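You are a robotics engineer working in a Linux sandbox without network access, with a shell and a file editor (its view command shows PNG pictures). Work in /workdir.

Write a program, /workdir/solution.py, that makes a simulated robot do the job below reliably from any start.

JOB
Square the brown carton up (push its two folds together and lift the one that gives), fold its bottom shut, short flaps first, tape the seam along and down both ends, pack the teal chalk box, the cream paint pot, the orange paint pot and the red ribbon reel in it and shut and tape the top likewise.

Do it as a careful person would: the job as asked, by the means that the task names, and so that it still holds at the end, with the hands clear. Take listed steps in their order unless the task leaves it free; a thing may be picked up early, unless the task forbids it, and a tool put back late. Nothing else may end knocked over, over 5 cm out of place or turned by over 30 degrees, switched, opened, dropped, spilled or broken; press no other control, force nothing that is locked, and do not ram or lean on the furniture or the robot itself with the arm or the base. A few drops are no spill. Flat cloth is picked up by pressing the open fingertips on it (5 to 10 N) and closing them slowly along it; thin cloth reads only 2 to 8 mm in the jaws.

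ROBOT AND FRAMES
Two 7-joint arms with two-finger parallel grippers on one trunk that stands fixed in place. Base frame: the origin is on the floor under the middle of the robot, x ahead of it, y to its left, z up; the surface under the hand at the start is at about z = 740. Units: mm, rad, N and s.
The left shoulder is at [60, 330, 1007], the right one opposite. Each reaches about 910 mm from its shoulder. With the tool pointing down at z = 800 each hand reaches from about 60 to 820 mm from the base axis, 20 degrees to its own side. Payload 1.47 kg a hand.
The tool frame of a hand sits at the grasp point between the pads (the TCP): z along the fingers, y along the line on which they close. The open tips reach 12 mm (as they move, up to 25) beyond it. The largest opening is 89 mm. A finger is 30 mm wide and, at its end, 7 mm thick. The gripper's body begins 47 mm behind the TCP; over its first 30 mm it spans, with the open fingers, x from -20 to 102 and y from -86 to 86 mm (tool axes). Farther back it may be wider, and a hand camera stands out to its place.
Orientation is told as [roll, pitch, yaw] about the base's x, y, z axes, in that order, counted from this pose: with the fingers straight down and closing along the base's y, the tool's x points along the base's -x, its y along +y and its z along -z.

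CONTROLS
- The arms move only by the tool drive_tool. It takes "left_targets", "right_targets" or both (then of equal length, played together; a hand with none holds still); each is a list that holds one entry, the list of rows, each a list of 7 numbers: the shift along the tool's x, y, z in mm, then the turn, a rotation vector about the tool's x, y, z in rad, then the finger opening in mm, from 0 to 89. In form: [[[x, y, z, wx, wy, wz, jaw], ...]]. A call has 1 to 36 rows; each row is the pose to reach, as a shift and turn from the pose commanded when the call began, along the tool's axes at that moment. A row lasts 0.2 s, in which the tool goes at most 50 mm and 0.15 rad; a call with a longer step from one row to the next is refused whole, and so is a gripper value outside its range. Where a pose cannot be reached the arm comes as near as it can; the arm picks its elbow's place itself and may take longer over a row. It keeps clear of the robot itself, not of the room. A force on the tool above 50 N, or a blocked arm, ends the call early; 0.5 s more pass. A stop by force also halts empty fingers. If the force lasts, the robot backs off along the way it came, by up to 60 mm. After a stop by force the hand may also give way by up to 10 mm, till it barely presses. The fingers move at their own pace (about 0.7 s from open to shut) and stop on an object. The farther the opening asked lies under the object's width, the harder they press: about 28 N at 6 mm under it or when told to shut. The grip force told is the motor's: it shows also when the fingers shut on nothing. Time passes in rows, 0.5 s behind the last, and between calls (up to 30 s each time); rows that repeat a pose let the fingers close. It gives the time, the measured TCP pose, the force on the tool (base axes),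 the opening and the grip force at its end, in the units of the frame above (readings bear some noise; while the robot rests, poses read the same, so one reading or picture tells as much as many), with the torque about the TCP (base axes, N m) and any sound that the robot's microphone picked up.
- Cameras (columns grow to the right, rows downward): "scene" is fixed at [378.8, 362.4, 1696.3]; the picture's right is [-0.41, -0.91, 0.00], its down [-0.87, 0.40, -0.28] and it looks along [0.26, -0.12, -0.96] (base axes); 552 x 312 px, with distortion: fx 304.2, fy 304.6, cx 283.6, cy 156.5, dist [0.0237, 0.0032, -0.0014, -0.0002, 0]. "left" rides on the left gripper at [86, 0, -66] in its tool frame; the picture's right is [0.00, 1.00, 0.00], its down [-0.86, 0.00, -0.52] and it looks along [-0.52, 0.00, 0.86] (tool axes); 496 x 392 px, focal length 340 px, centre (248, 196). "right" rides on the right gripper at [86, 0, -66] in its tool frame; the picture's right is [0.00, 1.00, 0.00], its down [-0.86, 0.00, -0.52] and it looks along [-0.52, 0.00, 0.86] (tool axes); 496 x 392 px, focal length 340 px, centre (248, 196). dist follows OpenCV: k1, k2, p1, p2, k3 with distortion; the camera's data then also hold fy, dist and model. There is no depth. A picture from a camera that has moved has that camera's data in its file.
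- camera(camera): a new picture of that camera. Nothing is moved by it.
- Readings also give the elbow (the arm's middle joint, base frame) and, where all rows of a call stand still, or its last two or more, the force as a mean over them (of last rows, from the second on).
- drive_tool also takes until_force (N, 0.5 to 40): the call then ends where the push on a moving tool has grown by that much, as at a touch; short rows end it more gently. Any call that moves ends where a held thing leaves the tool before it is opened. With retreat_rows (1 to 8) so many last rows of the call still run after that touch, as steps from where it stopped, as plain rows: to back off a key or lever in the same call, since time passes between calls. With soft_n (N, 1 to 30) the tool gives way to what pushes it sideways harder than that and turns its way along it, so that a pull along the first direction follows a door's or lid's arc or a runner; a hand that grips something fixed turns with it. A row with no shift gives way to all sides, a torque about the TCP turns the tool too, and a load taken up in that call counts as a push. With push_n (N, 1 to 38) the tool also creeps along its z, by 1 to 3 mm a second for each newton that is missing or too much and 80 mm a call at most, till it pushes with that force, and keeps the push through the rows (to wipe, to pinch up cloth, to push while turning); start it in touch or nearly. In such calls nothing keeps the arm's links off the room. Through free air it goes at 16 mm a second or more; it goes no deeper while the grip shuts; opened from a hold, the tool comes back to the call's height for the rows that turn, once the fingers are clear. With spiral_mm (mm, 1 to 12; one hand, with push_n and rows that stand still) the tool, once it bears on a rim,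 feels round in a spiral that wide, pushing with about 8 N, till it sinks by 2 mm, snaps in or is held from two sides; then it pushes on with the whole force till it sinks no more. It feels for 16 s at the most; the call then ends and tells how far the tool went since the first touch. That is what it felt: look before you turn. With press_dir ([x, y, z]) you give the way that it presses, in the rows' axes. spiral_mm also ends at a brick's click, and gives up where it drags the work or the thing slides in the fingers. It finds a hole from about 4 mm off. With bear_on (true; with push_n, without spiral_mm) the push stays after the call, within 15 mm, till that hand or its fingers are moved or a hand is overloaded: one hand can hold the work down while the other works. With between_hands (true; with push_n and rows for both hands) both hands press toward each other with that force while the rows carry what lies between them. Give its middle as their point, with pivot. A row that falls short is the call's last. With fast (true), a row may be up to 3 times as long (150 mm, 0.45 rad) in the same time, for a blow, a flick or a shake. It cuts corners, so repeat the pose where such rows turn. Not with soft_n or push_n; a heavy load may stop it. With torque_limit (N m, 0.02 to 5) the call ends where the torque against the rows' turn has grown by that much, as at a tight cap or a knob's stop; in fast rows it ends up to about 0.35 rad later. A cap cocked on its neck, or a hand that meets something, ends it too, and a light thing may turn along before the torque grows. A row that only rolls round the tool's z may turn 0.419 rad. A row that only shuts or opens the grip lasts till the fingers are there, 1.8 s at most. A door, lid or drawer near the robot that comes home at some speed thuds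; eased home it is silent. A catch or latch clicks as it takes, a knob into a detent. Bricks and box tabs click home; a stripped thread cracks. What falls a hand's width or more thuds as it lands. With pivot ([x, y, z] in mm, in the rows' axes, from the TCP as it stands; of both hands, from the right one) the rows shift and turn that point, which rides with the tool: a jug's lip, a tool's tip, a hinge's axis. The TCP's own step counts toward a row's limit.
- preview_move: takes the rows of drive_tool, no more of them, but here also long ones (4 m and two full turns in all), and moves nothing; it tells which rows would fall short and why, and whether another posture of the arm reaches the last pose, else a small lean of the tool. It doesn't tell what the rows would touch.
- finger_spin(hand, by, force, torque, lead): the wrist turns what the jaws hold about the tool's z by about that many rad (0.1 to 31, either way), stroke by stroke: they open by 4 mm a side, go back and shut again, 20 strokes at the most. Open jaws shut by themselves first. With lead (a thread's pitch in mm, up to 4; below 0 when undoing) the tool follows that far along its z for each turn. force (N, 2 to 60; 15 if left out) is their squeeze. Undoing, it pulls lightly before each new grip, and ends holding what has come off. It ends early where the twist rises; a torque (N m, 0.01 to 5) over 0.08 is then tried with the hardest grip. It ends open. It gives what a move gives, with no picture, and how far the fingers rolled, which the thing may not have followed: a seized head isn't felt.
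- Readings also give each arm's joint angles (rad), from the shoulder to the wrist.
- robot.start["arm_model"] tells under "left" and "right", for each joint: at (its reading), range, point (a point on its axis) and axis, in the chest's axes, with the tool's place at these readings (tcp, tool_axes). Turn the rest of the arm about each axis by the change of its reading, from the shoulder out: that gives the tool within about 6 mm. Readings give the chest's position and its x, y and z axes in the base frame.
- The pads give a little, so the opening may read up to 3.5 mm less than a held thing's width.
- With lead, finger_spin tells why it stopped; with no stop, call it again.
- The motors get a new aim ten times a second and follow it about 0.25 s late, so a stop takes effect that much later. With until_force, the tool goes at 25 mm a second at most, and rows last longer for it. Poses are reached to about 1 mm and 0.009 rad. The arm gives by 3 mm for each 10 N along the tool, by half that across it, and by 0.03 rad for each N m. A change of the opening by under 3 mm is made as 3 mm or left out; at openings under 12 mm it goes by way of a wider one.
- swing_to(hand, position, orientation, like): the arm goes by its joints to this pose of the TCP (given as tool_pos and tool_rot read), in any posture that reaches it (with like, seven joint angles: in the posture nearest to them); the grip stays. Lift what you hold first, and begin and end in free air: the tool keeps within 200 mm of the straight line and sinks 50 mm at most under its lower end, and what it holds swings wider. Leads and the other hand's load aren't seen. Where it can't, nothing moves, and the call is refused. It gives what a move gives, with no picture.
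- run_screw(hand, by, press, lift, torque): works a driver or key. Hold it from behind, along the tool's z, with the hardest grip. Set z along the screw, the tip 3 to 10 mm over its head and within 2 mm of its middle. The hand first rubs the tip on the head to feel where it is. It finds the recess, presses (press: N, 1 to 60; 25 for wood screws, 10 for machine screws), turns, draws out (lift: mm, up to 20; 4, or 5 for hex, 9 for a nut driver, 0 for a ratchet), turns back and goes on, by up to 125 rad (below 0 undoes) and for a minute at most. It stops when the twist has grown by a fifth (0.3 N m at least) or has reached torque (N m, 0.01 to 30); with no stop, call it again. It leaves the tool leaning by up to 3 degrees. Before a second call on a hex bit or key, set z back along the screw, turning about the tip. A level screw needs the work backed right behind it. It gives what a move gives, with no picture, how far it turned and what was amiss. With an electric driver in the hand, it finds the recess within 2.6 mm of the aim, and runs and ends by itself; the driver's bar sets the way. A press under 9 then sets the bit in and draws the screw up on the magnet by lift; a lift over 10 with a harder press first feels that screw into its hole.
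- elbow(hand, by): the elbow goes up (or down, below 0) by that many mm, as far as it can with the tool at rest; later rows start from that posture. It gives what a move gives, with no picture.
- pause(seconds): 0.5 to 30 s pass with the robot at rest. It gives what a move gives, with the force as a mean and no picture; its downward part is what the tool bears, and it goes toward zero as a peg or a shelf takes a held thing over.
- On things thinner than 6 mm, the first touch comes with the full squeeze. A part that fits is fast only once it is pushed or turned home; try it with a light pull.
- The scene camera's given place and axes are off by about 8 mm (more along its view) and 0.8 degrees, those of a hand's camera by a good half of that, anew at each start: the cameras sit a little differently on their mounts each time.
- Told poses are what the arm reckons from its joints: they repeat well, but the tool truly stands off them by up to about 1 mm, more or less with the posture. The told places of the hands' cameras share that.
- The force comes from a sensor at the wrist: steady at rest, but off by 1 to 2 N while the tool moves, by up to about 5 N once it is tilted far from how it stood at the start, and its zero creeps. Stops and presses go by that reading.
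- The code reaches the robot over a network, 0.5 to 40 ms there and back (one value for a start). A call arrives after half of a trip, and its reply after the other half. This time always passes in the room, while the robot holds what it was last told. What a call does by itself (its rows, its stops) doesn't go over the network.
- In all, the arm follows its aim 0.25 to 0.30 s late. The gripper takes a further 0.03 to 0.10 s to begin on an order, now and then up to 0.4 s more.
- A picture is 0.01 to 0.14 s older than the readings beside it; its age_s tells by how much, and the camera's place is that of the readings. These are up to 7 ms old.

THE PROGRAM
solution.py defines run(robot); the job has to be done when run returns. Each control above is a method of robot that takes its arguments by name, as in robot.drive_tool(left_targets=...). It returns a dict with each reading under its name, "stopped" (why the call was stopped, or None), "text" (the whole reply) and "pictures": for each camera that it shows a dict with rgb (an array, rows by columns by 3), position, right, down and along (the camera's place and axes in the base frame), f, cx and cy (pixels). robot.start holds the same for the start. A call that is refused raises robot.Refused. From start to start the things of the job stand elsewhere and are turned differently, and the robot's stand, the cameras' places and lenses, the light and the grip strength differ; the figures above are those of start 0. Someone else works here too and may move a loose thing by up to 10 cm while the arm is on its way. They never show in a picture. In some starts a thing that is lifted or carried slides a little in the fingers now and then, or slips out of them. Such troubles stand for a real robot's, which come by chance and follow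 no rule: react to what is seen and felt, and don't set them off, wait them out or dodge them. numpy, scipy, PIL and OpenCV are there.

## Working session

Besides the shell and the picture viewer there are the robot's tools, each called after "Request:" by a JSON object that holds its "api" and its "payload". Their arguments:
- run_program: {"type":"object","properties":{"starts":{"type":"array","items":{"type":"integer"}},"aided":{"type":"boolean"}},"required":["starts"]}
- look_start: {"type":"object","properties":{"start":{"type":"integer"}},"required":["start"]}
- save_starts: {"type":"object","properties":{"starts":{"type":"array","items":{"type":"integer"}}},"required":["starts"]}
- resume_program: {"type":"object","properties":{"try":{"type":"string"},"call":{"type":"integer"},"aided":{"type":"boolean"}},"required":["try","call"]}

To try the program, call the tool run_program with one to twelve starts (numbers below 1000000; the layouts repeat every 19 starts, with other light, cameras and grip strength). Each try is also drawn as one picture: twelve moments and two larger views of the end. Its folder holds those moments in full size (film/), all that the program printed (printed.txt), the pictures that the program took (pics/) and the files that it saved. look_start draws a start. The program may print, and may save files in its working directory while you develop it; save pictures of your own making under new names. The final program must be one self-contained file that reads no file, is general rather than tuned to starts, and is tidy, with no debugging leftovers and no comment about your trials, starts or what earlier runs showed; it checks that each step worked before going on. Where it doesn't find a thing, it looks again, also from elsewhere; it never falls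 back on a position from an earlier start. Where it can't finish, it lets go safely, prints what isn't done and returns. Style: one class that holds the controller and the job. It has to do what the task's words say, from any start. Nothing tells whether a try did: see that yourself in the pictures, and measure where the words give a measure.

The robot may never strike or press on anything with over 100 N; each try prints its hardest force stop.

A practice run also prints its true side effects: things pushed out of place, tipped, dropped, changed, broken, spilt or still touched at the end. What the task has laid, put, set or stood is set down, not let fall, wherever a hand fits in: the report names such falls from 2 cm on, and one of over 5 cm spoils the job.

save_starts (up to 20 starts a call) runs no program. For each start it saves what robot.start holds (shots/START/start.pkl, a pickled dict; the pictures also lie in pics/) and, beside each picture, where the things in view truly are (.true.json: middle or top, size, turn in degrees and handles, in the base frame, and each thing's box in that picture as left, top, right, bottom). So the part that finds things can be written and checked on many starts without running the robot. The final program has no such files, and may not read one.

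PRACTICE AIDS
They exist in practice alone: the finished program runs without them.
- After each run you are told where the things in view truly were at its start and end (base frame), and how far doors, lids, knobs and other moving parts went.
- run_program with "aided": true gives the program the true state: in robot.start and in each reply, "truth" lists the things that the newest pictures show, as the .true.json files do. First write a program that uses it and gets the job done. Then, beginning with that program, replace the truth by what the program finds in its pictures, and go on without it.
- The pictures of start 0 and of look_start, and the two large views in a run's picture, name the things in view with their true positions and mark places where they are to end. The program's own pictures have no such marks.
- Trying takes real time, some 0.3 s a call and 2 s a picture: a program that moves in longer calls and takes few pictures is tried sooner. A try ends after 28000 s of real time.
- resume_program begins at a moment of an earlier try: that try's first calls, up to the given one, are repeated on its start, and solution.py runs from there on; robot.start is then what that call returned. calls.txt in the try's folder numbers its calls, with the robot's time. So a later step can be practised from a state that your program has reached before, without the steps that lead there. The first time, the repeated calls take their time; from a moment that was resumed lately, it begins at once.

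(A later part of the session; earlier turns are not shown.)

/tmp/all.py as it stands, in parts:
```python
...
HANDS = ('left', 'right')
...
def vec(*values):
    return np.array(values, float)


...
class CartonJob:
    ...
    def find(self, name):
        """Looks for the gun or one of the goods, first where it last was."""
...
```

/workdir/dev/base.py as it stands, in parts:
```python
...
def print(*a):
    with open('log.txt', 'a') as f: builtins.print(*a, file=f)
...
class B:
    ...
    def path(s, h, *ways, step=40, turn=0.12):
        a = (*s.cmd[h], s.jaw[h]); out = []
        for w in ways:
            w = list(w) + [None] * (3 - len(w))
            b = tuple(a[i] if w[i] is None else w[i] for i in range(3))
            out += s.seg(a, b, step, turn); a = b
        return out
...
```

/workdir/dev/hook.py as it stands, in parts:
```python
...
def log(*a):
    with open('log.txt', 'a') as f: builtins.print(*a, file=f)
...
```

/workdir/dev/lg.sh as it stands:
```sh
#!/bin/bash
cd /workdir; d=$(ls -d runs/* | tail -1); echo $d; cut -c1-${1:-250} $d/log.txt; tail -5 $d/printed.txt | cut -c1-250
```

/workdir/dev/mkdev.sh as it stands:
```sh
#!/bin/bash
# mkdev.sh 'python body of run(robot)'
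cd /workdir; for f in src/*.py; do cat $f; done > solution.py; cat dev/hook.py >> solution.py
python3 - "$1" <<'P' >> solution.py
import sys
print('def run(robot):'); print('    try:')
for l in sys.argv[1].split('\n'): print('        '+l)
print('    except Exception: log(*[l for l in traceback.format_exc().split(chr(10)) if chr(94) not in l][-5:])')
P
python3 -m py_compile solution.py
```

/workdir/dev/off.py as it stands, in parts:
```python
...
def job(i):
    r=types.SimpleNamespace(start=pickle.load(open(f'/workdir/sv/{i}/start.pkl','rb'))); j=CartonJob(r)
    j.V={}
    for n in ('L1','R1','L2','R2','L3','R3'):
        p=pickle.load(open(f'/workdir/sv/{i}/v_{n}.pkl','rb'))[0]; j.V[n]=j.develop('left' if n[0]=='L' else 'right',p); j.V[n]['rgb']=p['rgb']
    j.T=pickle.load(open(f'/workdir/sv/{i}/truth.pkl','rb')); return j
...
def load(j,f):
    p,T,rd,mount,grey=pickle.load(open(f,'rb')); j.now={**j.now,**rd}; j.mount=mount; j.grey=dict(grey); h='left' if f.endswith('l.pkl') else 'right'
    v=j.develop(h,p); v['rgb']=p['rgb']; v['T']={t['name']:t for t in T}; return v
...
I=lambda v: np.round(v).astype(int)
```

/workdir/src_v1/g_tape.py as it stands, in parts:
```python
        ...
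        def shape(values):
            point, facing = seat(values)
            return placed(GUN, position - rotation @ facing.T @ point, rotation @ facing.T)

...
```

```bash
cd /workdir; cat > dev/an.py <<'E'
import sys,glob,re
runs=sorted(glob.glob('/workdir/runs/*')); last=sys.argv[1] if len(sys.argv)>1 else runs[-1].split('/')[-1][:3]
for d in [r for r in runs if r.split('/')[-1].startswith(last)]:
    out=[]; tapes=[]; mx=0; lo=1
    try: L=open(d+'/log.txt').read().split('\n')
    except OSError: L=[]
    for l in L:
        l=re.sub(r' [a-z][BT]=(90|-?[12])\b','',l); l=re.sub(r' lW=(89|90|91)| t90|array','',l); l=re.sub(' +',' ',l).replace('find_carton','fc')
        w=l.split()
        if len(w)<2: continue
        if 'RAISED' in l or not l.startswith('#'):
            if ' snap ' in l and 'lay_tape' in l: tapes.append('snap'); continue
            out.append(l[:190]); continue
        k=w[1]
        if k=='check_carton': mx=max(mx,float(w[2])); continue
        if k=='tape_shows': tapes.append(''.join(w[2:])); continue
        if k=='fc':
            sh=max(map(float,re.findall(r'\] \[([^\]]*)\]',l)[0].split(','))); lo=min(lo,sh)
            if 'lying' in l and not 76<float(re.findall(r'\[([^\]]*)\]',l)[0].split()[3])<100 and sh>0: out.append(l[:70])
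            elif sh<0.56: out.append(l[:150])
            continue
        if k=='measure_seat':
            if float(re.findall(r'-?[\d.]+',l.split('[')[1])[0])<-64: out.append(l[:90])
            continue
        if k=='put_in':
            if not l.count(', 0) '): out.append(l[:120])
            continue
        if k=='survey':
            e=[abs(int(x)) for m in re.findall(r'[a-z]{3}\[([^\]]*)\]',l) for x in m.split()]
            out.append(l[:l.find(')')+1]+' err %d'%max(e or [0])); continue
        if k in('find','place_for_carton'): out.append(l[:90])
    print('==',d.split('/')[-1],*tapes,'belied<=%.2f share>=%.2f'%(mx,lo)); print('\n'.join(out[:int(sys.argv[2]) if len(sys.argv)>2 else 25]))
    p=open(d+'/printed.txt').read().strip()
    if p: print('PRINTED',p[-300:])
E
python3 dev/an.py; dev/mkdev.sh "j=Dev(robot); j.work()"
```

```text
== 066_start15 snap [1.0,1.0,1.0] snap [1.0,1.0,1.0] belied<=0.97 share>=0.61
#31 find cream paint pot [454.1 465. -1. ] cre[-3 -4 0]
#31 survey [ 530.5 101. -109.3 2. ] 285.0 528.0 (759.0, 108.0, 0) err 4
#49 fc lying_tube [524.8 77.5 -92.2 2. ] [0.95] C[529 154 742] y-93 t0
#79 place_for_carton [515. 45. -14.]
== 066_start16 snap [1.0,1.0,1.0] snap [1.0,1.0,1.0] belied<=0.89 share>=0.59
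#25 survey [485.4 74.2 -89.9 2. ] 287.0 526.0 (734.0, 106.0, 0) err 2
#55 place_for_carton [485. 60. -14.]
#199 check_carton RAISED Unfinished('the carton has been moved') 0.43 [484.2 59. -7. 90.1 90. 92.8] C[466 -16 864] y-13
#221 check_carton RAISED Unfinished('the carton has been moved') 0.59 [478.1 40.7 -20. ] C[466 -15 853] y76
#251 find teal chalk box [532.4 395.1 154.3] tea[ 0 -1 -1]
#302 find red ribbon reel [643.2 344.5 0. ] red[-1 -1 0]
```

Request:
{"api": "run_program", "payload": {"starts": [0,2,3,6,7,13], "aided": true}}

```text
start 0: the program ran to its end; ended at 1355 s after 586 calls; force stops 0; side effects: none; picture: runs/067_start0/film.png
truly, at the start (base frame, mm): brown carton middle [608.0, 136.0, 742.0], turned -73.0 degrees; teal chalk box middle [623.0, 425.0, 752.0], turned 69.0 degrees; brown carton inside top [567.0, 124.0, 818.0], turned -73.0 degrees; cream paint pot middle [721.0, 465.0, 767.0], turned -11.0 degrees; orange paint pot middle [546.0, 306.0, 767.0], turned -108.0 degrees; red ribbon reel middle [827.0, 406.0, 755.0], turned 65.0 degrees; brown carton front bottom flap middle [525.0, 111.0, 742.0], turned to 0.0 degrees (shut 90.0, open 0.0); brown carton back bottom flap middle [569.0, -33.0, 751.0], turned to 0.0 degrees (shut 90.0, open 0.0); brown carton left bottom flap middle [519.0, 146.0, 748.0], turned to 0.0 degrees (shut 90.0, open 0.0); brown carton left wall middle [597.0, 170.0, 748.0], turned to 2.0 degrees (shut 90.0, open 0.0); brown carton back wall middle [652.0, -7.0, 751.0], turned to 178.0 degrees (shut 90.0, open 0.0); brown carton left top flap middle [676.0, 194.0, 748.0], turned to 0.0 degrees (shut 90.0, open 0.0); brown carton front top flap middle [690.0, 161.0, 742.0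], turned to 0.0 degrees (shut 90.0, open 0.0); brown carton back top flap middle [734.0, 18.0, 751.0], turned to 0.0 degrees (shut 90.0, open 0.0); red tape gun middle [603.0, -267.0, 769.0], turned 34.0 degrees
truly, at the end (base frame, mm): brown carton middle [496.0, -29.0, 790.0], turned 166.0 degrees; brown carton right top flap middle [443.0, 63.0, 834.0], turned to 90.0 degrees (shut 90.0, open 0.0); brown carton right wall middle [406.0, 72.0, 790.0], turned to 89.8 degrees (shut 90.0, open 0.0); brown carton back top flap middle [523.0, 83.0, 838.0], turned to 90.3 degrees (shut 90.0, open 0.0); red rose pick middle [575.0, -457.0, 777.0], turned -27.0 degrees; red tape gun middle [609.0, -271.0, 769.0], turned 33.0 degrees; brown carton back wall middle [532.0, 120.0, 790.0], turned to 90.2 degrees (shut 90.0, open 0.0); brown carton front top flap middle [505.0, 8.0, 838.0], turned to 90.2 degrees (shut 90.0, open 0.0); orange pumpkin pick middle [650.0, -458.0, 782.0], turned -121.0 degrees; orange pumpkin pick middle [578.0, -530.0, 782.0], turned 20.0 degrees; brown carton left top flap middle [586.0, 28.0, 834.0], turned to 90.0 degrees (shut 90.0, open 0.0); green hydrangea pick middle [650.0, -530.0, 783.0], turned 67.0 degrees; yellow taper candle middle [722.0, -458.0, 807.0], turned -90.0 degrees
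truly, parts that move: brown carton front bottom flap turns from 90 (shut) to 0 (open) degrees: 0 at the start, -1.1 to 90.3 on the way, 90 at the end; brown carton back bottom flap turns from 90 (shut) to 0 (open) degrees: 0 at the start, 0 to 90.3 on the way, 90 at the end; brown carton left bottom flap turns from 90 (shut) to 0 (open) degrees: 0 at the start, 0 to 91.3 on the way, 89.7 at the end; brown carton left wall turns from 90 (shut) to 0 (open) degrees: 2 at the start, 2 to 135 on the way, 89.8 at the end; brown carton back wall turns from 90 (shut) to 0 (open) degrees: 178 at the start, 45 to 178 on the way, 90.2 at the end; brown carton left top flap turns from 90 (shut) to 0 (open) degrees: 0 at the start, 0 to 91 on the way, 90 at the end; brown carton front top flap turns from 90 (shut) to 0 (open) degrees: 0 at the start, -2.3 to 90.3 on the way, 90.2 at the end; brown carton back top flap turns from 90 (shut) to 0 (open) degrees: 0 at the start, -0.3 to 90.3 on the way, 90.3 at the end
Stopped: a hand met something. Not done: taping the top.

start 2: the program ran to its end; ended at 1095 s after 457 calls; force stops 0; side effects: none; picture: runs/067_start2/film.png
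truly, at the start (base frame, mm): brown carton middle [534.0, 191.0, 742.0], turned -115.0 degrees; teal chalk box middle [580.0, 453.0, 752.0], turned 9.0 degrees; brown carton inside top [496.0, 209.0, 818.0], turned -115.0 degrees; cream paint pot middle [467.0, 432.0, 767.0], turned 45.0 degrees; orange paint pot middle [436.0, 521.0, 767.0], turned -61.0 degrees; red ribbon reel middle [688.0, 488.0, 755.0], turned 72.0 degrees; brown carton back wall middle [471.0, 55.0, 751.0], turned to 178.0 degrees (shut 90.0, open 0.0); brown carton back bottom flap middle [393.0, 91.0, 751.0], turned to 0.0 degrees (shut 90.0, open 0.0); brown carton right bottom flap middle [382.0, 57.0, 744.0], turned to -0.0 degrees (shut 90.0, open 0.0); brown carton back top flap middle [550.0, 19.0, 751.0], turned to 0.0 degrees (shut 90.0, open 0.0); brown carton front bottom flap middle [455.0, 227.0, 742.0], turned to 0.0 degrees (shut 90.0, open 0.0); brown carton left wall middle [548.0, 223.0, 748.0], turned to 2.0 degrees (shut 90.0, open 0.0); brown carton front top flap middle [612.0, 155.0, 742.0], turned to 0.0 degrees (shut 90.0, open 0.0); brown carton left bottom flap middle [474.0, 258.0, 748.0], turned to 0.0 degrees (shut 90.0, open 0.0); brown carton left top flap middle [623.0, 189.0, 748.0], turned to 0.0 degrees (shut 90.0, open 0.0); red tape gun middle [497.0, -228.0, 769.0], turned 13.0 degrees
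truly, at the end (base frame, mm): brown carton middle [438.0, -16.0, 790.0], turned 166.0 degrees; brown carton right top flap middle [385.0, 77.0, 834.0], turned to 90.0 degrees (shut 90.0, open 0.0); brown carton back top flap middle [466.0, 96.0, 838.0], turned to 90.3 degrees (shut 90.0, open 0.0); brown carton right wall middle [348.0, 86.0, 790.0], turned to 89.8 degrees (shut 90.0, open 0.0); brown carton back wall middle [475.0, 133.0, 790.0], turned to 90.2 degrees (shut 90.0, open 0.0); brown carton front top flap middle [448.0, 21.0, 838.0], turned to 90.3 degrees (shut 90.0, open 0.0); red rose pick middle [475.0, -407.0, 777.0], turned -27.0 degrees; red tape gun middle [510.0, -233.0, 769.0], turned 13.0 degrees; brown carton left top flap middle [528.0, 41.0, 834.0], turned to 90.0 degrees (shut 90.0, open 0.0); orange pumpkin pick middle [478.0, -480.0, 782.0], turned 20.0 degrees; orange pumpkin pick middle [550.0, -408.0, 782.0], turned -121.0 degrees; green hydrangea pick middle [550.0, -480.0, 783.0], turned 67.0 degrees; brass candle cup middle [400.0, -535.0, 757.0], turned -90.0 degrees; yellow taper candle middle [622.0, -408.0, 807.0], turned -90.0 degrees; white rose pick middle [480.0, -552.0, 777.0], turned -168.0 degrees; brown carton left wall middle [565.0, 31.0, 790.0], turned to 89.8 degrees (shut 90.0, open 0.0)
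truly, parts that move: brown carton back wall turns from 90 (shut) to 0 (open) degrees: 178 at the start, 45.1 to 178 on the way, 90.2 at the end; brown carton back bottom flap turns from 90 (shut) to 0 (open) degrees: 0 at the start, 0 to 90.3 on the way, 90 at the end; brown carton right bottom flap turns from 90 (shut) to 0 (open) degrees: -0 at the start, -0 to 92 on the way, 89.7 at the end; brown carton back top flap turns from 90 (shut) to 0 (open) degrees: 0 at the start, -0.4 to 90.3 on the way, 90.3 at the end; brown carton front bottom flap turns from 90 (shut) to 0 (open) degrees: 0 at the start, -0.7 to 90.3 on the way, 90 at the end; brown carton left wall turns from 90 (shut) to 0 (open) degrees: 2 at the start, 2 to 134.9 on the way, 89.8 at the end; brown carton front top flap turns from 90 (shut) to 0 (open) degrees: 0 at the start, -0.9 to 90.3 on the way, 90.3 at the end; brown carton left bottom flap turns from 90 (shut) to 0 (open) degrees: 0 at the start, 0 to 91.3 on the way, 89.7 at the end

start 3: the program ran to its end; ended at 1137 s after 468 calls; force stops 0; side effects: none; picture: runs/067_start3/film.png
truly, at the start (base frame, mm): teal chalk box middle [585.0, 427.0, 752.0], turned 61.0 degrees; brown carton inside top [568.0, 120.0, 819.0], turned -166.0 degrees; cream paint pot middle [346.0, 259.0, 767.0], turned 24.0 degrees; orange paint pot middle [693.0, 366.0, 767.0], turned 165.0 degrees; red ribbon reel middle [492.0, 366.0, 755.0], turned 3.0 degrees; brown carton back wall middle [433.0, 42.0, 751.0], turned to 178.0 degrees (shut 90.0, open 0.0); brown carton back top flap middle [454.0, -42.0, 751.0], turned to 0.0 degrees (shut 90.0, open 0.0); brown carton back bottom flap middle [411.0, 126.0,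 751.0], turned to 0.0 degrees (shut 90.0, open 0.0); brown carton front top flap middle [599.0, -4.0, 742.0], turned to -0.0 degrees (shut 90.0, open 0.0); brown carton left wall middle [612.0, 88.0, 748.0], turned to 2.0 degrees (shut 90.0, open 0.0); brown carton left top flap middle [633.0, 8.0, 748.0], turned to 0.0 degrees (shut 90.0, open 0.0); brown carton front bottom flap middle [557.0, 163.0, 742.0], turned to -0.0 degrees (shut 90.0, open 0.0); brown carton left bottom flap middle [592.0, 168.0, 748.0], turned to 0.0 degrees (shut 90.0, open 0.0); red tape gun middle [519.0, -296.0, 769.0], turned 10.0 degrees; carton leaflet middle [824.0, 25.0, 873.0], turned -90.0 degrees
truly, at the end (base frame, mm): brown carton middle [468.0, -14.0, 790.0], turned 165.0 degrees; brown carton right top flap middle [417.0, 78.0, 834.0], turned to 90.0 degrees (shut 90.0, open 0.0); brown carton back top flap middle [498.0, 97.0, 838.0], turned to 90.3 degrees (shut 90.0, open 0.0); brown carton right wall middle [380.0, 88.0, 790.0], turned to 90.1 degrees (shut 90.0, open 0.0); brown carton back wall middle [507.0, 134.0, 790.0], turned to 89.9 degrees (shut 90.0, open 0.0); brown carton front top flap middle [478.0, 23.0, 838.0], turned to 90.2 degrees (shut 90.0, open 0.0); red tape gun middle [527.0, -288.0, 769.0], turned 10.0 degrees; brown carton left top flap middle [559.0, 42.0, 834.0], turned to 90.0 degrees (shut 90.0, open 0.0); red rose pick middle [475.0, -507.0, 777.0], turned -27.0 degrees; orange pumpkin pick middle [550.0, -508.0, 782.0], turned -121.0 degrees
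truly, parts that move: brown carton back wall turns from 90 (shut) to 0 (open) degrees: 178 at the start, 45 to 178 on the way, 89.9 at the end; brown carton back top flap turns from 90 (shut) to 0 (open) degrees: 0 at the start, 0 to 90.3 on the way, 90.3 at the end; brown carton back bottom flap turns from 90 (shut) to 0 (open) degrees: 0 at the start, 0 to 90.3 on the way, 90 at the end; brown carton front top flap turns from 90 (shut) to 0 (open) degrees: -0 at the start, -1.1 to 90.3 on the way, 90.2 at the end; brown carton left wall turns from 90 (shut) to 0 (open) degrees: 2 at the start, 2 to 135 on the way, 90.1 at the end; brown carton left top flap turns from 90 (shut) to 0 (open) degrees: 0 at the start, 0 to 91.1 on the way, 90 at the end; brown carton front bottom flap turns from 90 (shut) to 0 (open) degrees: -0 at the start, -0.4 to 90.3 on the way, 90 at the end; brown carton left bottom flap turns from 90 (shut) to 0 (open) degrees: 0 at the start, 0 to 91.2 on the way, 89.7 at the end

start 6: the program ran to its end; ended at 992 s after 400 calls; force stops 0; side effects: none; picture: runs/067_start6/film.png
truly, at the start (base frame, mm): brown carton middle [580.0, 205.0, 742.0], turned -93.0 degrees; teal chalk box middle [624.0, 497.0, 752.0], turned -98.0 degrees; brown carton inside top [538.0, 207.0, 818.0], turned -93.0 degrees; cream paint pot middle [508.0, 376.0, 767.0], turned -168.0 degrees; orange paint pot middle [625.0, 383.0, 767.0], turned 107.0 degrees; red ribbon reel middle [731.0, 390.0, 755.0], turned -39.0 degrees; brown carton back bottom flap middle [485.0, 60.0, 751.0], turned to 0.0 degrees (shut 90.0, open 0.0); brown carton back wall middle [571.0, 55.0, 751.0], turned to 178.0 degrees (shut 90.0, open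 0.0); red tape gun middle [581.0, -146.0, 769.0], turned 7.0 degrees; brown carton back top flap middle [658.0, 50.0, 751.0], turned to 0.0 degrees (shut 90.0, open 0.0); brown carton front bottom flap middle [494.0, 209.0, 742.0], turned to 0.0 degrees (shut 90.0, open 0.0); brown carton left bottom flap middle [499.0, 244.0, 748.0], turned to 0.0 degrees (shut 90.0, open 0.0); brown carton left wall middle [582.0, 240.0, 748.0], turned to 2.0 degrees (shut 90.0, open 0.0); brown carton front top flap middle [666.0, 200.0, 742.0], turned to 0.0 degrees (shut 90.0, open 0.0)
truly, at the end (base frame, mm): brown carton middle [481.0, 16.0, 790.0], turned 165.0 degrees; brown carton right top flap middle [430.0, 109.0, 834.0], turned to 90.0 degrees (shut 90.0, open 0.0); brown carton back top flap middle [511.0, 127.0, 838.0], turned to 90.3 degrees (shut 90.0, open 0.0); brown carton right wall middle [393.0, 119.0, 790.0], turned to 89.9 degrees (shut 90.0, open 0.0); brown carton front top flap middle [491.0, 53.0, 838.0], turned to 90.2 degrees (shut 90.0, open 0.0); brown carton back wall middle [521.0, 164.0, 790.0], turned to 90.1 degrees (shut 90.0, open 0.0); brown carton left top flap middle [572.0, 71.0, 834.0], turned to 90.0 degrees (shut 90.0, open 0.0); red rose pick middle [575.0, -407.0, 777.0], turned -27.0 degrees
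truly, parts that move: brown carton back bottom flap turns from 90 (shut) to 0 (open) degrees: 0 at the start, 0 to 90.3 on the way, 90 at the end; brown carton back wall turns from 90 (shut) to 0 (open) degrees: 178 at the start, 45 to 178 on the way, 90.1 at the end; brown carton back top flap turns from 90 (shut) to 0 (open) degrees: 0 at the start, 0 to 90.3 on the way, 90.3 at the end; brown carton front bottom flap turns from 90 (shut) to 0 (open) degrees: 0 at the start, -0.1 to 90.3 on the way, 90 at the end; brown carton left bottom flap turns from 90 (shut) to 0 (open) degrees: 0 at the start, 0 to 90.6 on the way, 89.7 at the end; brown carton left wall turns from 90 (shut) to 0 (open) degrees: 2 at the start, 2 to 135 on the way, 89.9 at the end; brown carton front top flap turns from 90 (shut) to 0 (open) degrees: 0 at the start, -0.8 to 90.3 on the way, 90.2 at the end; brown carton right bottom flap turns from 90 (shut) to 0 (open) degrees: -0 at the start, -0 to 92.1 on the way, 89.7 at the end

start 7: the program ran to its end; ended at 1041 s after 463 calls; force stops 0; side effects: none; picture: runs/067_start7/film.png
truly, at the start (base frame, mm): brown carton middle [597.0, 123.0, 742.0], turned -65.0 degrees; teal chalk box middle [709.0, 372.0, 752.0], turned 17.0 degrees; brown carton inside top [558.0, 106.0, 818.0], turned -65.0 degrees; cream paint pot middle [572.0, 372.0, 767.0], turned 65.0 degrees; orange paint pot middle [621.0, 454.0, 767.0], turned 97.0 degrees; red ribbon reel middle [763.0, 468.0, 755.0], turned -59.0 degrees; brown carton front bottom flap middle [518.0, 87.0, 742.0], turned to 0.0 degrees (shut 90.0, open 0.0); brown carton left bottom flap middle [507.0, 121.0, 748.0], turned to 0.0 degrees (shut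 90.0, open 0.0); brown carton back bottom flap middle [581.0, -49.0, 751.0], turned to 0.0 degrees (shut 90.0, open 0.0); brown carton left wall middle [582.0, 155.0, 748.0], turned to 2.0 degrees (shut 90.0, open 0.0); brown carton back wall middle [659.0, -13.0, 751.0], turned to 178.0 degrees (shut 90.0, open 0.0); brown carton left top flap middle [657.0, 190.0, 748.0], turned to 0.0 degrees (shut 90.0, open 0.0); brown carton front top flap middle [675.0, 159.0, 742.0], turned to 0.0 degrees (shut 90.0, open 0.0); brown carton back top flap middle [738.0, 23.0, 751.0], turned to 0.0 degrees (shut 90.0, open 0.0)
truly, at the end (base frame, mm): brown carton middle [536.0, -3.0, 864.0], turned -8.0 degrees; teal chalk box middle [709.0, 372.0, 752.0], turned 17.0 degrees; brown carton inside top [547.0, 73.0, 906.0], turned -8.0 degrees; cream paint pot middle [572.0, 372.0, 767.0], turned 65.0 degrees; orange paint pot middle [621.0, 454.0, 767.0], turned 97.0 degrees; red ribbon reel middle [763.0, 468.0, 755.0], turned -59.0 degrees; brown carton left bottom flap middle [474.0, 84.0, 908.0], turned to 90.0 degrees (shut 90.0, open 0.0); brown carton left wall middle [436.0, 89.0, 864.0], turned to 89.8 degrees (shut 90.0, open 0.0); brown carton back bottom flap middle [553.0, 111.0, 912.0], turned to 90.3 degrees (shut 90.0, open 0.0); brown carton back wall middle [558.0, 149.0, 864.0], turned to 90.2 degrees (shut 90.0, open 0.0); brown carton front bottom flap middle [541.0, 35.0, 912.0], turned to 90.2 degrees (shut 90.0, open 0.0); brown carton left top flap middle [436.0, 89.0, 782.0], turned to 0.0 degrees (shut 90.0, open 0.0); brown carton right bottom flap middle [620.0, 63.0, 908.0], turned to 90.0 degrees (shut 90.0, open 0.0); brown carton back top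 flap middle [558.0, 149.0, 778.0], turned to -0.3 degrees (shut 90.0, open 0.0)
truly, parts that move: brown carton front bottom flap turns from 90 (shut) to 0 (open) degrees: 0 at the start, -0.4 to 90.3 on the way, 90.2 at the end; brown carton left bottom flap turns from 90 (shut) to 0 (open) degrees: 0 at the start, 0 to 92 on the way, 90 at the end; brown carton back bottom flap turns from 90 (shut) to 0 (open) degrees: 0 at the start, 0 to 90.3 on the way, 90.3 at the end; brown carton left wall turns from 90 (shut) to 0 (open) degrees: 2 at the start, 2 to 134.9 on the way, 89.8 at the end; brown carton back wall turns from 90 (shut) to 0 (open) degrees: 178 at the start, 45.1 to 178 on the way, 90.2 at the end; brown carton left top flap turns from 90 (shut) to 0 (open) degrees: 0 at the start, 0 to 0 on the way, 0 at the end; brown carton front top flap turns from 90 (shut) to 0 (open) degrees: 0 at the start, -0.7 to 1.9 on the way, 1.6 at the end; brown carton back top flap turns from 90 (shut) to 0 (open) degrees: 0 at the start, -0.3 to 1.7 on the way, -0.3 at the end
Stopped: the tape gun slipped out of the hand. Not done: taping the bottom, turning it over, packing, shutting the top, taping the top.

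start 13: the program ran to its end; ended at 1004 s after 425 calls; force stops 0; side effects: none; picture: runs/067_start13/film.png
truly, at the start (base frame, mm): brown carton middle [403.0, 96.0, 742.0], turned -93.0 degrees; teal chalk box middle [439.0, 274.0, 752.0], turned 166.0 degrees; brown carton inside top [361.0, 98.0, 818.0], turned -93.0 degrees; cream paint pot middle [393.0, 383.0, 767.0], turned -48.0 degrees; orange paint pot middle [291.0, 385.0, 767.0], turned 25.0 degrees; red ribbon reel middle [642.0, 326.0, 755.0], turned -141.0 degrees; brown carton front top flap middle [489.0, 91.0, 742.0], turned to 0.0 degrees (shut 90.0, open 0.0); brown carton back top flap middle [481.0, -58.0, 751.0], turned to 0.0 degrees (shut 90.0, open 0.0); brown carton left top flap middle [487.0, 127.0, 748.0], turned to 0.0 degrees (shut 90.0, open 0.0); brown carton back wall middle [395.0, -54.0, 751.0], turned to 178.0 degrees (shut 90.0, open 0.0); brown carton left wall middle [405.0, 131.0, 748.0], turned to 2.0 degrees (shut 90.0, open 0.0); brown carton front bottom flap middle [316.0, 101.0, 742.0], turned to 0.0 degrees (shut 90.0, open 0.0); brown carton left bottom flap middle [322.0, 136.0, 748.0], turned to 0.0 degrees (shut 90.0, open 0.0); brown carton back bottom flap middle [308.0, -49.0, 751.0], turned to 0.0 degrees (shut 90.0, open 0.0); carton leaflet middle [766.0, -31.0, 873.0], turned -90.0 degrees; red tape gun middle [449.0, -345.0, 769.0], turned 4.0 degrees
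truly, at the end (base frame, mm): brown carton middle [424.0, -15.0, 790.0], turned 166.0 degrees; brown carton right top flap middle [371.0, 77.0, 834.0], turned to 90.0 degrees (shut 90.0, open 0.0); brown carton back top flap middle [452.0, 97.0, 838.0], turned to 90.3 degrees (shut 90.0, open 0.0); brown carton right wall middle [334.0, 87.0, 790.0], turned to 89.9 degrees (shut 90.0, open 0.0); brown carton back wall middle [462.0, 134.0, 790.0], turned to 90.1 degrees (shut 90.0, open 0.0); brown carton front top flap middle [433.0, 22.0, 838.0], turned to 90.2 degrees (shut 90.0, open 0.0); red tape gun middle [453.0, -350.0, 769.0], turned 4.0 degrees; red rose pick middle [425.0, -507.0, 777.0], turned -27.0 degrees; orange pumpkin pick middle [500.0, -508.0, 782.0], turned -121.0 degrees
truly, parts that move: brown carton front top flap turns from 90 (shut) to 0 (open) degrees: 0 at the start, -2.4 to 90.3 on the way, 90.2 at the end; brown carton back top flap turns from 90 (shut) to 0 (open) degrees: 0 at the start, -0.5 to 90.3 on the way, 90.3 at the end; brown carton left top flap turns from 90 (shut) to 0 (open) degrees: 0 at the start, 0 to 90.5 on the way, 90 at the end; brown carton back wall turns from 90 (shut) to 0 (open) degrees: 178 at the start, 45 to 178 on the way, 90.1 at the end; brown carton left wall turns from 90 (shut) to 0 (open) degrees: 2 at the start, 2 to 135 on the way, 89.9 at the end; brown carton front bottom flap turns from 90 (shut) to 0 (open) degrees: 0 at the start, -1.6 to 90.3 on the way, 90 at the end; brown carton left bottom flap turns from 90 (shut) to 0 (open) degrees: 0 at the start, 0 to 91.2 on the way, 89.7 at the end; brown carton back bottom flap turns from 90 (shut) to 0 (open) degrees: 0 at the start, 0 to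 90.3 on the way, 90 at the end
```

```bash
cd /workdir; python3 dev/an.py
```

```text
== 067_start0 snap [1.0,1.0,1.0] snap [0.76,0.0,0.0] belied<=0.07 share>=0.52
#28 survey [628.5 63.1 -72.9 2. ] 386.0 522.0 (848.0, 102.0, -8) err 2
#47 fc lying_tube [516.9 35.7 -89.1 2.1] [0.97] C[516 112 742] y-89 t0
#66 fc lying_tube [507.5 38.3 -91.2 2.4] [0.99] C[510 115 742] y-91 t0
#94 place_for_carton [511. 45. -14.]
#310 find red ribbon reel [758.6 466.1 0.5] red[-6 3 0]
#320 find red ribbon reel [739.1 396.4 -0.2] red[-2 -3 0]
 #404 SHORT lay_tape<tape right row 22 (row 22: joint 1, 2 at its end (1 is at the shoulder); short by 7.0 mm and 0.0 rad)
#404 lay_tape RAISED Unfinished("the tape gun didn't get along") 1.00 0.00 C[493 -29 790] y166
 #405 SHORT withdraw_gun<tape right row 1 (row 1: joint 1, 2 at its end (1 is at the shoulder); short by 6.0 mm and 0.0 rad)
 #408 withdraw_gun l[ 330 249 1100] F[0.8 0.4 0.6] w89 r[ 508 -124 1094] F[-0.2 -0.5 -3.8] w22 snap C[535 -43 790] y170
#424 fc upright_carton [546.4 32.5 -10. 91.9 85.5 62.1] [0.51, 0.13, 0.16, 0.43, 0.41, 0.52, 0.04, 0.39, 0.5, 0.1] C[535 -43 790] y170
#427 check_carton RAISED Unfinished('the carton has been moved') 0.10 0.13 C[535 -43 790] y170
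 #505 SHORT put_gun_back<tape right row 21 (row 21: joint 1, 6 at its end (1 is at the shoulder); short by 7.0 mm and 0.07 rad)
 #506 SHORT put_gun_back<tape right row 1 (row 1: joint 1, 6 at its end (1 is at the shoulder); short by 4.0 mm and 0.035 rad)
 #513 SHORT fc<tape right row 10 (row 10: joint 1, 6 at its end (1 is at the shoulder); short by 3.0 mm and 0.07 rad)
 #515 SHORT fc<tape right row 4 (row 4: joint 1, 6 at its end (1 is at the shoulder); short by 4.0 mm and 0.122 rad)
 #518 SHORT tape_shows<tape right row 1 (row 1: joint 1, 6 at its end (1 is at the shoulder); short by 8.0 mm and 0.0 rad)
 #520 SHORT tape_shows<tape right row 1 (row 1: joint 1, 6 at its end (1 is at the shoulder); short by 7.0 mm and 0.0 rad)
#522 tape RAISED Unfinished("the tape doesn't run along the seam and down both ends") 0.61 0.01 C[496 -29 790] y166
 #524 SHORT let_go<attempt right row 1 (row 1: joint 1, 6 at its end (1 is at the shoulder); short by 8.0 mm and 0.0 rad)
 #525 SHORT fc<fc_afresh right row 4 (row 4: joint 1, 6 at its end (1 is at the shoulder); short by 4.0 mm and 0.122 rad)
 #527 SHORT fc<fc_afresh right row 3 (row 3: joint 1, 6 at its end (1 is at the shoulder); short by 3.0 mm and 0.052 rad)
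 #538 SHORT take_gun<tape right row 9 (row 9: joint 1, 6 at its end (1 is at the shoulder); short by 4.0 mm and 0.017 rad)
 #539 SHORT take_gun<tape right row 3 (row 3: joint 1, 6 at its end (1 is at the shoulder); short by 11.0 mm and 0.0 rad)
 #551 SHORT tape<attempt right row 2 (row 2: joint 1, 6 at its end (1 is at the shoulder); short by 17.0 mm and 0.0 rad)
PRINTED Stopped: a hand met something. Not done: taping the top.
== 067_start13 snap [1.0,1.0,1.0] snap [1.0,1.0,1.0] belied<=0.09 share>=0.59
#26 survey [400.1 19.5 -92.9 2. ] 238.0 472.0 (676.0, -38.0, 0) err 3
#44 fc lying_tube [407. 0.7 -90.6 1.7] [0.96] C[408 76 742] y-91 t0 lW
#73 place_for_carton [440. 60. -14.]
 #259 STOP pick<pack stopped in row 6 (left hand): the held thing left the tool; the commanded pose is now the 
#259 pick RAISED Slipped('the teal chalk box slipped out of the hand') 0.80 0.09 C[421 -15 790] y166
== 067_start2 snap [1.0,1.0,1.0] snap [1.0,1.0,1.0] belied<=0.07 share>=0.63
#25 survey [ 504.6 122.8 -114.6 2. ] 289.0 572.0 (721.0, 122.0, 12) err 2
#43 fc lying_tube [506.6 117.6 -92.5 2.3] [0.94] C[508 193 742] y-93 t
#72 place_for_carton [455. 60. -14.]
 #369 SHORT lay_tape<tape right row 15 (row 15: joint 1, 2 at its end (1 is at the shoulder); short by 3.0 mm and 0.017 rad)
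#369 lay_tape RAISED Unfinished("the tape gun didn't get along") 1.00 0.01
 #373 withdraw_gun l[ 331 251 1100] F[-0.7 -0.3 0.6] w89 r[ 451 -111 1094] F[ 0.2 -0.3 -4.8] w22 snap
== 067_start3 snap [1.0,1.0,1.0] snap [1.0,1.0,1.0] belied<=0.08 share>=0.67
#24 survey [ 506.6 62. -165.7 2. ] 287.0 482.0 (734.0, 32.0, 0) err 2
#43 fc lying_tube [504.7 47.4 -92.7 2.5] [0.96] C[507 121 742] y-93 t0
#72 place_for_carton [485. 60. -14.]
 #99 WALL 11 carry<bring_to_station [ 2 -7 0 26 5 10 25] [ 357 172 1018]
#258 find teal chalk box [594.4 329.4 61.5] tea[ 1 1 -1]
 #296 WALL 19 pick<pack [-2 -1 1 24 0 7 -1] [492 368 881]
 #298 WALL 19 pick<pack [-2 1 1 24 0 5 -1] [491 366 821]
 #378 SHORT lay_tape<tape right row 19 (row 19: joint 1, 2 at its end (1 is at the shoulder); short by 3.0 mm and 0.0 rad)
#378 lay_tape RAISED Unfinished("the tape gun didn't get along") 0.99 0.01 C[466 -13 790] y165
 #383 withdraw_gun l[ 330 250 1100] F[-0.7 1.2 -1. ] w89 r[ 481 -116 1093] F[-0.2 -0.1 -4.1] w22 snap C[466 -13 790] y165
== 067_start6 snap [1.0,1.0,1.0] snap [1.0,1.0,1.0] belied<=0.08 share>=0.65
#27 survey [576.5 130.3 -93.2 2. ] 388.0 578.0 (793.0, 98.0, -2) err 2
#46 fc lying_tube [501.5 131.9 -92.7 2.3] [0.92] C[505 206 742] y-93 t
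#76 place_for_carton [498. 90. -14.]
#250 find teal chalk box [529.6 462.1 82.5] tea[1 0 0]
 #398 SHORT let_go<work right row 3 (row 3: the arm is stretched; short by 14.0 mm and 0.0 rad)
== 067_start7 snap [1.0,1.0,0.0] snap [1.0,1.0,0.0] snap [1.0,1.0,0.0] belied<=0.04 share>=0.63
#32 survey [629. 55.2 -65.2 2. ] 437.0 528.0 (896.0, 108.0, 0) err 2
#52 fc lying_tube [614.2 42.1 -85.8 2.1] [0.98] C[608 117 742] y-86 t0
#71 fc lying_tube [610.3 42.3 -88.6 1.8] [0.99] C[608 117 742] y-89 t0
#101 place_for_carton [547. 75. -10.]
 #191 SHORT lay_tape<tape right row 12 (row 12: joint 1 at its end (1 is at the shoulder); short by 13.0 mm and 0.0 rad)
#191 lay_tape RAISED Unfinished("the tape gun didn't get along") 1.00 0.00 C[536 -2 864] y-9
 #192 SHORT withdraw_gun<tape right row 2 (row 2: joint 1 at its end (1 is at the shoulder); short by 7.0 mm and 0.0 rad)
 #193 STOP withdraw_gun<tape stopped in row 3 (left hand): the held thing left the tool; the commanded pose is now the 
 #232 SHORT lay_tape<tape right row 12 (row 12: joint 1 at its end (1 is at the shoulder); short by 4.0 mm and 0.0 rad)
#281 tape RAISED Unfinished("the tape doesn't run along the seam and down both ends") 0.58 0.00 C[535 -1 864] y-9
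 #283 SHORT let_go<attempt right row 3 (row 3: the arm is stretched; short by 8.0 mm and 0.0 rad)
#354 tape RAISED Unfinished("the tape doesn't run along the seam and down both ends") 0.58 0.00 C[535 0 864] y-9
 #356 SHORT let_go<attempt right row 3 (row 3: the arm is stretched; short by 14.0 mm and 0.0 rad)
#432 tape RAISED Unfinished("the tape doesn't run along the seam and down both ends") 0.57 0.00 C[535 -1 864] y-8
 #434 SHORT let_go<attempt right row 2 (row 2: the arm is stretched; short by 6.0 mm and 0.0 rad)
 #458 STOP tape<attempt stopped in row 31 (right hand): the held thing left the tool; the commanded pose is now th
 #458 tape<attempt S l[474 86 942] F[-1.3 0.3 1.9] w33 r[ 685 -115 1144] F[0.2 0.2 0.1] w0 thud C[536 -3 864] y-8
#458 tape RAISED Slipped('the tape gun slipped out of the hand') 0.01 0.00 C[536 -3 864] y-8
 #459 STOP let_go<work stopped in row 1 (right hand): the held thing left the tool; the commanded pose is now the
PRINTED Stopped: the tape gun slipped out of the hand. Not done: taping the bottom, turning it over, packing, shutting the top, taping the top.
```

```bash
cd /workdir; python3 - <<'E'
import sys; sys.path.insert(0,'/workdir/dev')
from off import *
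np.set_printoptions(precision=2)
j=job(0)
for h in HANDS: print(h,j.chain[h]['range'])
for run,ns in (('067_start0',range(170,420)),('067_start7',range(160,215)),('067_start6',range(330,400))):
    print(run)
    for n in ns:
        for f in glob.glob(f'/workdir/runs/{run}/v_{n:03d}r.pkl'):
            rd=pickle.load(open(f,'rb'))[2]
            if rd['right_width']<30 : print(n,I(vec(*rd['right_tool_pos'])),vec(*rd['right_joint angles']),I(vec(*rd['right_elbow'])))
E
grep -E '^ *#(4[7-9]|5[0-9]|6[0-6]) ' runs/067_start0/log.txt | cut -c1-160; grep -E '^ *#(5[2-9]|6[0-9]|7[01]) ' runs/067_start7/log.txt | cut -c1-160; sed -n '50,62p' runs/067_start0/calls.txt | cut -c1-200
```

```text
left [[-3.05 -2.02 -3.05 -0.05 -3.05 -1.66 -3.05]
 [ 3.05  2.06  3.05  3.16  3.05  3.11  3.05]]
right [[-3.05 -2.02 -3.05 -0.05 -3.05 -1.66 -3.05]
 [ 3.05  2.06  3.05  3.16  3.05  3.11  3.05]]
067_start0
184 [ 629 -158 1143] [ 2.48 -0.21 -2.33  1.58  0.62  1.16  1.72] [ 160 -360 1286]
219 [ 509 -125 1167] [ 2.4   0.44 -2.45  2.04  1.12  1.3   1.43] [  17 -246 1289]
339 [ 357   65 1007] [ 0.83 -0.13  0.25  2.19 -0.59  0.87 -1.42] [  59 -312 1304]
382 [ 626 -157 1070] [ 2.48 -0.21 -2.34  1.78  0.69  1.    1.59] [ 159 -359 1286]
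067_start7
190 [ 684 -115 1143] [ 2.63 -0.59 -2.18  1.22  0.23  1.18  1.92] [ 246 -385 1233]
067_start6
347 [ 610 -114 1070] [ 2.09 -0.36 -1.75  1.88  0.42  0.79  1.84] [ 160 -402 1278]
384 [ 491  -80 1093] [ 0.57 -0.34 -0.18  2.29  0.78  0.69  1.65] [  23 -365 1300]
#47 find_carton lying_tube [516.9  35.7 -89.1   2.1] [0.97] C[516 112 742] y-89 t0 lW=2
#47 place_for_blank [504.  39. -93.]
#50 check_carton 0.00
#66 find_carton lying_tube [507.5  38.3 -91.2   2.4] [0.99] C[510 115 742] y-91 t0 lW=2
#66 place_for_blank [507.5  38.3 -91.2]
#52 find_carton lying_tube [614.2  42.1 -85.8   2.1] [0.98] C[608 117 742] y-86 t0 lW=2
#52 place_for_blank [607.  43. -90.]
#55 check_carton 0.00
#71 find_carton lying_tube [610.3  42.3 -88.6   1.8] [0.99] C[608 117 742] y-89 t0 lW=2
#71 place_for_blank [610.3  42.3 -88.6]
50 105.2 s camera
51 106.7 s drive_tool
52 109.2 s drive_tool
53 111.8 s drive_tool
54 114.0 s drive_tool
55 115.3 s drive_tool
56 116.7 s drive_tool
57 118.1 s drive_tool
58 119.4 s drive_tool
59 120.8 s drive_tool
60 122.1 s drive_tool
61 127.5 s drive_tool
62 128.4 s drive_tool
```

```bash
cd /workdir; ls runs/067_start7/ | grep -E 'v_(27|28)'; ls runs/067_start7/film; python3 - <<'E'
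import cv2,glob,pickle,numpy as np
a=[pickle.load(open(f,'rb'))[0]['rgb'][:,:,::-1] for f in sorted(glob.glob('/workdir/runs/067_start7/v_28[01]*.pkl'))]
b=cv2.imread(sorted(glob.glob('/workdir/runs/067_start7/film/*'))[-1]); b=cv2.resize(b,None,fx=392/b.shape[0],fy=392/b.shape[0])
cv2.imwrite('/workdir/pics/m.png',np.hstack(a+[b]))
E
```

```text
v_277l.pkl
v_278r.pkl
v_280l.pkl
v_281r.pkl
v_285l.pkl
v_286r.pkl
v_289r.pkl
00_0s.png
01_38s.png
02_83s.png
03_109s.png
04_167s.png
05_250s.png
06_353s.png
07_488s.png
08_670s.png
09_786s.png
10_922s.png
11_1041s.png
```

View /workdir/pics/m.png

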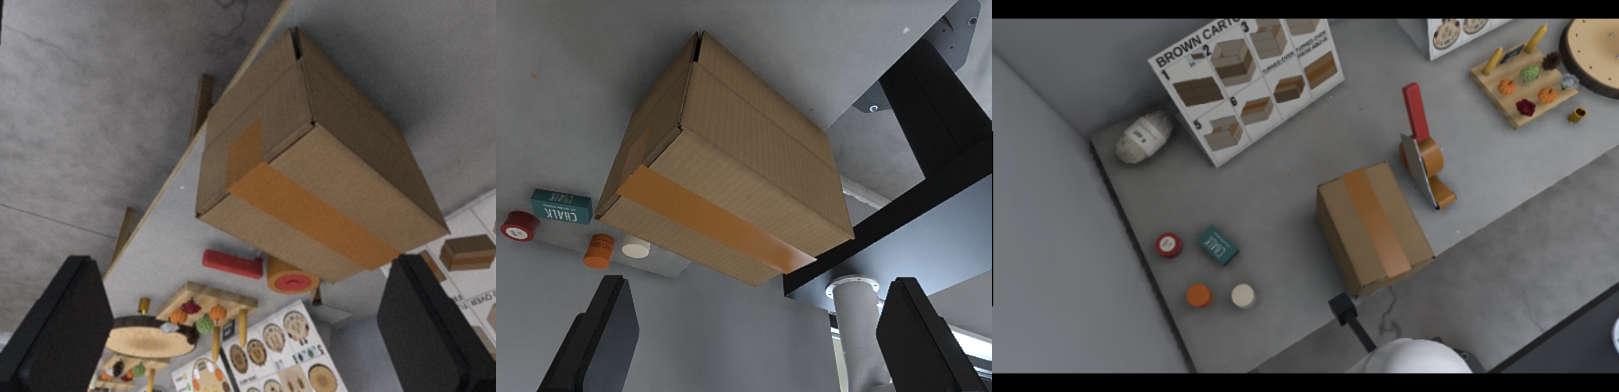

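```bash
cd /workdir; grep -E '^ *#4(3[4-9]|4[0-9]|5[0-9]) ' runs/067_start7/log.txt | cut -c1-170; sed -n '455,459p' runs/067_start7/calls.txt; ls runs/067_start7 | grep -E 's_45'
dev/mkdev.sh "j=resumed(robot,'067_start7',457); np.set_printoptions(precision=2)
rows=j.flight('right',j.roller_way(137,30,88,-170),1000,0.6); log(len(rows),seat_truth(j),j.joints('right'))
for k in range(0,len(rows),4):
    j.play({'right':rows[k:k+4]}); log(k,I(j.pose('right')[0]),seat_truth(j),j.joints('right'),j.width('right'),j.now['right_finger_force'])
for k in range(3):
    j.note(robot.pause(seconds=10)); j.view('right'); log('rest',seat_truth(j),j.width('right'))"
```

```text
  #434 SHORT let_go<attempt right row 2 (row 2: the arm is stretched; short by 6.0 mm and 0.0 rad)
#434 let_go
#439 find_carton standing_tube [548.2  75.1  -8.5  89.3  90.  101.5] [0.73, 0.41, 0.38, 0.61, 0.73] C[535  -1 864] y-8 t90 bB=90 fB=90 lB=90 lW=90 rB=90
#439 shut OK
#449 take_gun [ 723.7 -241.2    4.9] 46.6 [-53.6 -17.2   0.2]
#451 check_carton 0.00
#457 hold_flaps C[535  -3 864] y-8 t90 bB=90 fB=90 fT=2 lB=90 lW=90
  #458 STOP tape<attempt stopped in row 31 (right hand): the held thing left the tool; the commanded pose is now th
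  #458 tape<attempt S l[474  86 942] F[-1.3  0.3  1.9] w33 r[ 685 -115 1144] F[0.2 0.2 0.1] w0 thud C[536  -3 864] y-8 t90 bB=90 fB=90 fT=2 lB=90 lW=90
#458 tape RAISED Slipped('the tape gun slipped out of the hand') 0.01 0.00 C[536  -3 864] y-8 t90 bB=90 fB=90 fT=2 lB=90 lW=90
  #459 STOP let_go<work stopped in row 1 (right hand): the held thing left the tool; the commanded pose is now the
455 1018.4 s drive_tool
456 1020.0 s drive_tool
457 1021.3 s drive_tool
458 1029.1 s drive_tool
459 1029.7 s drive_tool
s_451.pkl
s_457.pkl
```

Request:
{"api": "resume_program", "payload": {"try": "067_start7", "call": 457, "aided": true}}

```text
start 7: the program ran to its end; ended at 1033 s after 8 calls; force stops 0; side effects: kit carton back bottom is still touched; kit carton front bottom is still touched; picture: runs/068_start7/film.png
truly, at the start (base frame, mm): brown carton middle [597.0, 123.0, 742.0], turned -65.0 degrees; teal chalk box middle [709.0, 372.0, 752.0], turned 17.0 degrees; brown carton inside top [558.0, 106.0, 818.0], turned -65.0 degrees; cream paint pot middle [572.0, 372.0, 767.0], turned 65.0 degrees; orange paint pot middle [621.0, 454.0, 767.0], turned 97.0 degrees; red ribbon reel middle [763.0, 468.0, 755.0], turned -59.0 degrees; brown carton front bottom flap middle [518.0, 87.0, 742.0], turned to 0.0 degrees (shut 90.0, open 0.0); brown carton left bottom flap middle [507.0, 121.0, 748.0], turned to 0.0 degrees (shut 90.0, open 0.0); brown carton back bottom flap middle [581.0, -49.0, 751.0], turned to 0.0 degrees (shut 90.0, open 0.0); brown carton left wall middle [582.0, 155.0, 748.0], turned to 2.0 degrees (shut 90.0, open 0.0); brown carton back wall middle [659.0, -13.0, 751.0], turned to 178.0 degrees (shut 90.0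, open 0.0); brown carton left top flap middle [657.0, 190.0, 748.0], turned to 0.0 degrees (shut 90.0, open 0.0); brown carton front top flap middle [675.0, 159.0, 742.0], turned to 0.0 degrees (shut 90.0, open 0.0); brown carton back top flap middle [738.0, 23.0, 751.0], turned to 0.0 degrees (shut 90.0, open 0.0)
truly, at the end (base frame, mm): brown carton middle [536.0, -3.0, 864.0], turned -8.0 degrees; teal chalk box middle [709.0, 372.0, 752.0], turned 17.0 degrees; brown carton inside top [547.0, 73.0, 906.0], turned -8.0 degrees; cream paint pot middle [572.0, 372.0, 767.0], turned 65.0 degrees; orange paint pot middle [621.0, 454.0, 767.0], turned 97.0 degrees; red ribbon reel middle [763.0, 468.0, 755.0], turned -59.0 degrees; brown carton left bottom flap middle [474.0, 84.0, 908.0], turned to 90.0 degrees (shut 90.0, open 0.0); brown carton left wall middle [436.0, 89.0, 864.0], turned to 89.8 degrees (shut 90.0, open 0.0); brown carton back bottom flap middle [553.0, 111.0, 912.0], turned to 90.3 degrees (shut 90.0, open 0.0); brown carton front bottom flap middle [541.0, 35.0, 912.0], turned to 90.2 degrees (shut 90.0, open 0.0); brown carton back wall middle [558.0, 149.0, 864.0], turned to 90.2 degrees (shut 90.0, open 0.0); brown carton right bottom flap middle [620.0, 63.0, 908.0], turned to 90.0 degrees (shut 90.0, open 0.0); brown carton left top flap middle [436.0, 89.0, 782.0], turned to 0.0 degrees (shut 90.0, open 0.0); brown carton back top flap middle [558.0, 149.0, 778.0], turned to -0.3 degrees (shut 90.0, open 0.0); brown carton front top flap middle [536.0, -2.0, 778.0], turned to 1.6 degrees (shut 90.0, open 0.0); brown carton right wall middle [658.0, 57.0, 864.0], turned to 89.8 degrees (shut 90.0, open 0.0)
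truly, parts that move: brown carton front bottom flap turns from 90 (shut) to 0 (open) degrees: 0 at the start, -0.4 to 90.3 on the way, 90.2 at the end; brown carton left bottom flap turns from 90 (shut) to 0 (open) degrees: 0 at the start, 0 to 92 on the way, 90 at the end; brown carton back bottom flap turns from 90 (shut) to 0 (open) degrees: 0 at the start, 0 to 90.3 on the way, 90.3 at the end; brown carton left wall turns from 90 (shut) to 0 (open) degrees: 2 at the start, 2 to 134.9 on the way, 89.8 at the end; brown carton back wall turns from 90 (shut) to 0 (open) degrees: 178 at the start, 45.1 to 178 on the way, 90.2 at the end; brown carton left top flap turns from 90 (shut) to 0 (open) degrees: 0 at the start, 0 to 0 on the way, 0 at the end; brown carton front top flap turns from 90 (shut) to 0 (open) degrees: 0 at the start, -0.7 to 1.9 on the way, 1.6 at the end; brown carton back top flap turns from 90 (shut) to 0 (open) degrees: 0 at the start, -0.3 to 1.7 on the way, -0.3 at the end
```

```bash
cd /workdir; dev/lg.sh 170
```

```text
runs/068_start7
31 46.1 [-53.75 -17.34   0.07] [ 0.12  0.82 -0.03  0.75  0.03  1.83  0.01]
0 [ 646 -255 1011] 46.0 [-53.3  -16.87   0.11] [ 0.12  0.72 -0.04  0.86  0.08  1.8   0.15] 22.0 27.8
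4 [ 652 -233 1032] 46.0 [-53.23 -16.97  -0.1 ] [ 0.11  0.68 -0.04  0.88  0.2   1.76  0.41] 22.0 27.8
8 [ 658 -212 1052] 46.2 [-53.61 -16.71  -0.42] [ 0.1   0.63 -0.05  0.92  0.31  1.7   0.65] 22.0 27.8
12 [ 664 -191 1071] 46.0 [-53.32 -17.34  -0.24] [ 0.1   0.59 -0.05  0.97  0.42  1.63  0.89] 22.0 27.8
16 [ 670 -170 1092] 45.6 [-53.21 -16.92  -0.12] [ 0.1   0.54 -0.06  1.04  0.53  1.55  1.11] 22.0 27.8
20 [ 676 -149 1113] 46.3 [-53.54 -17.09  -0.56] [ 0.11  0.49 -0.06  1.1   0.64  1.47  1.34] 22.0 27.7
24 [ 682 -127 1134] 46.4 [-53.59 -17.81  -0.45] [ 0.12  0.46 -0.05  1.16  0.75  1.39  1.56] 22.0 27.6
  #465 STOP run<<module> stopped in row 3 (right hand): the held thing left the tool; the commanded pose is now the
  #465 run<<module> S l[474  86 942] F[-0.9 -0.3  1.7] w33 r[ 685 -115 1145] F[ 0.1  0.2 -0.2] w0 thud C[536  -3 864] y-8 t90 bB=90 fB=90 fT=2 lB=90 lW=90
    self.check_hold()   File "solution.py", line 436, in check_hold     raise Slipped(f'the {name} slipped out of the hand') <run_path>.Slipped: the tape gun slipped out 
```

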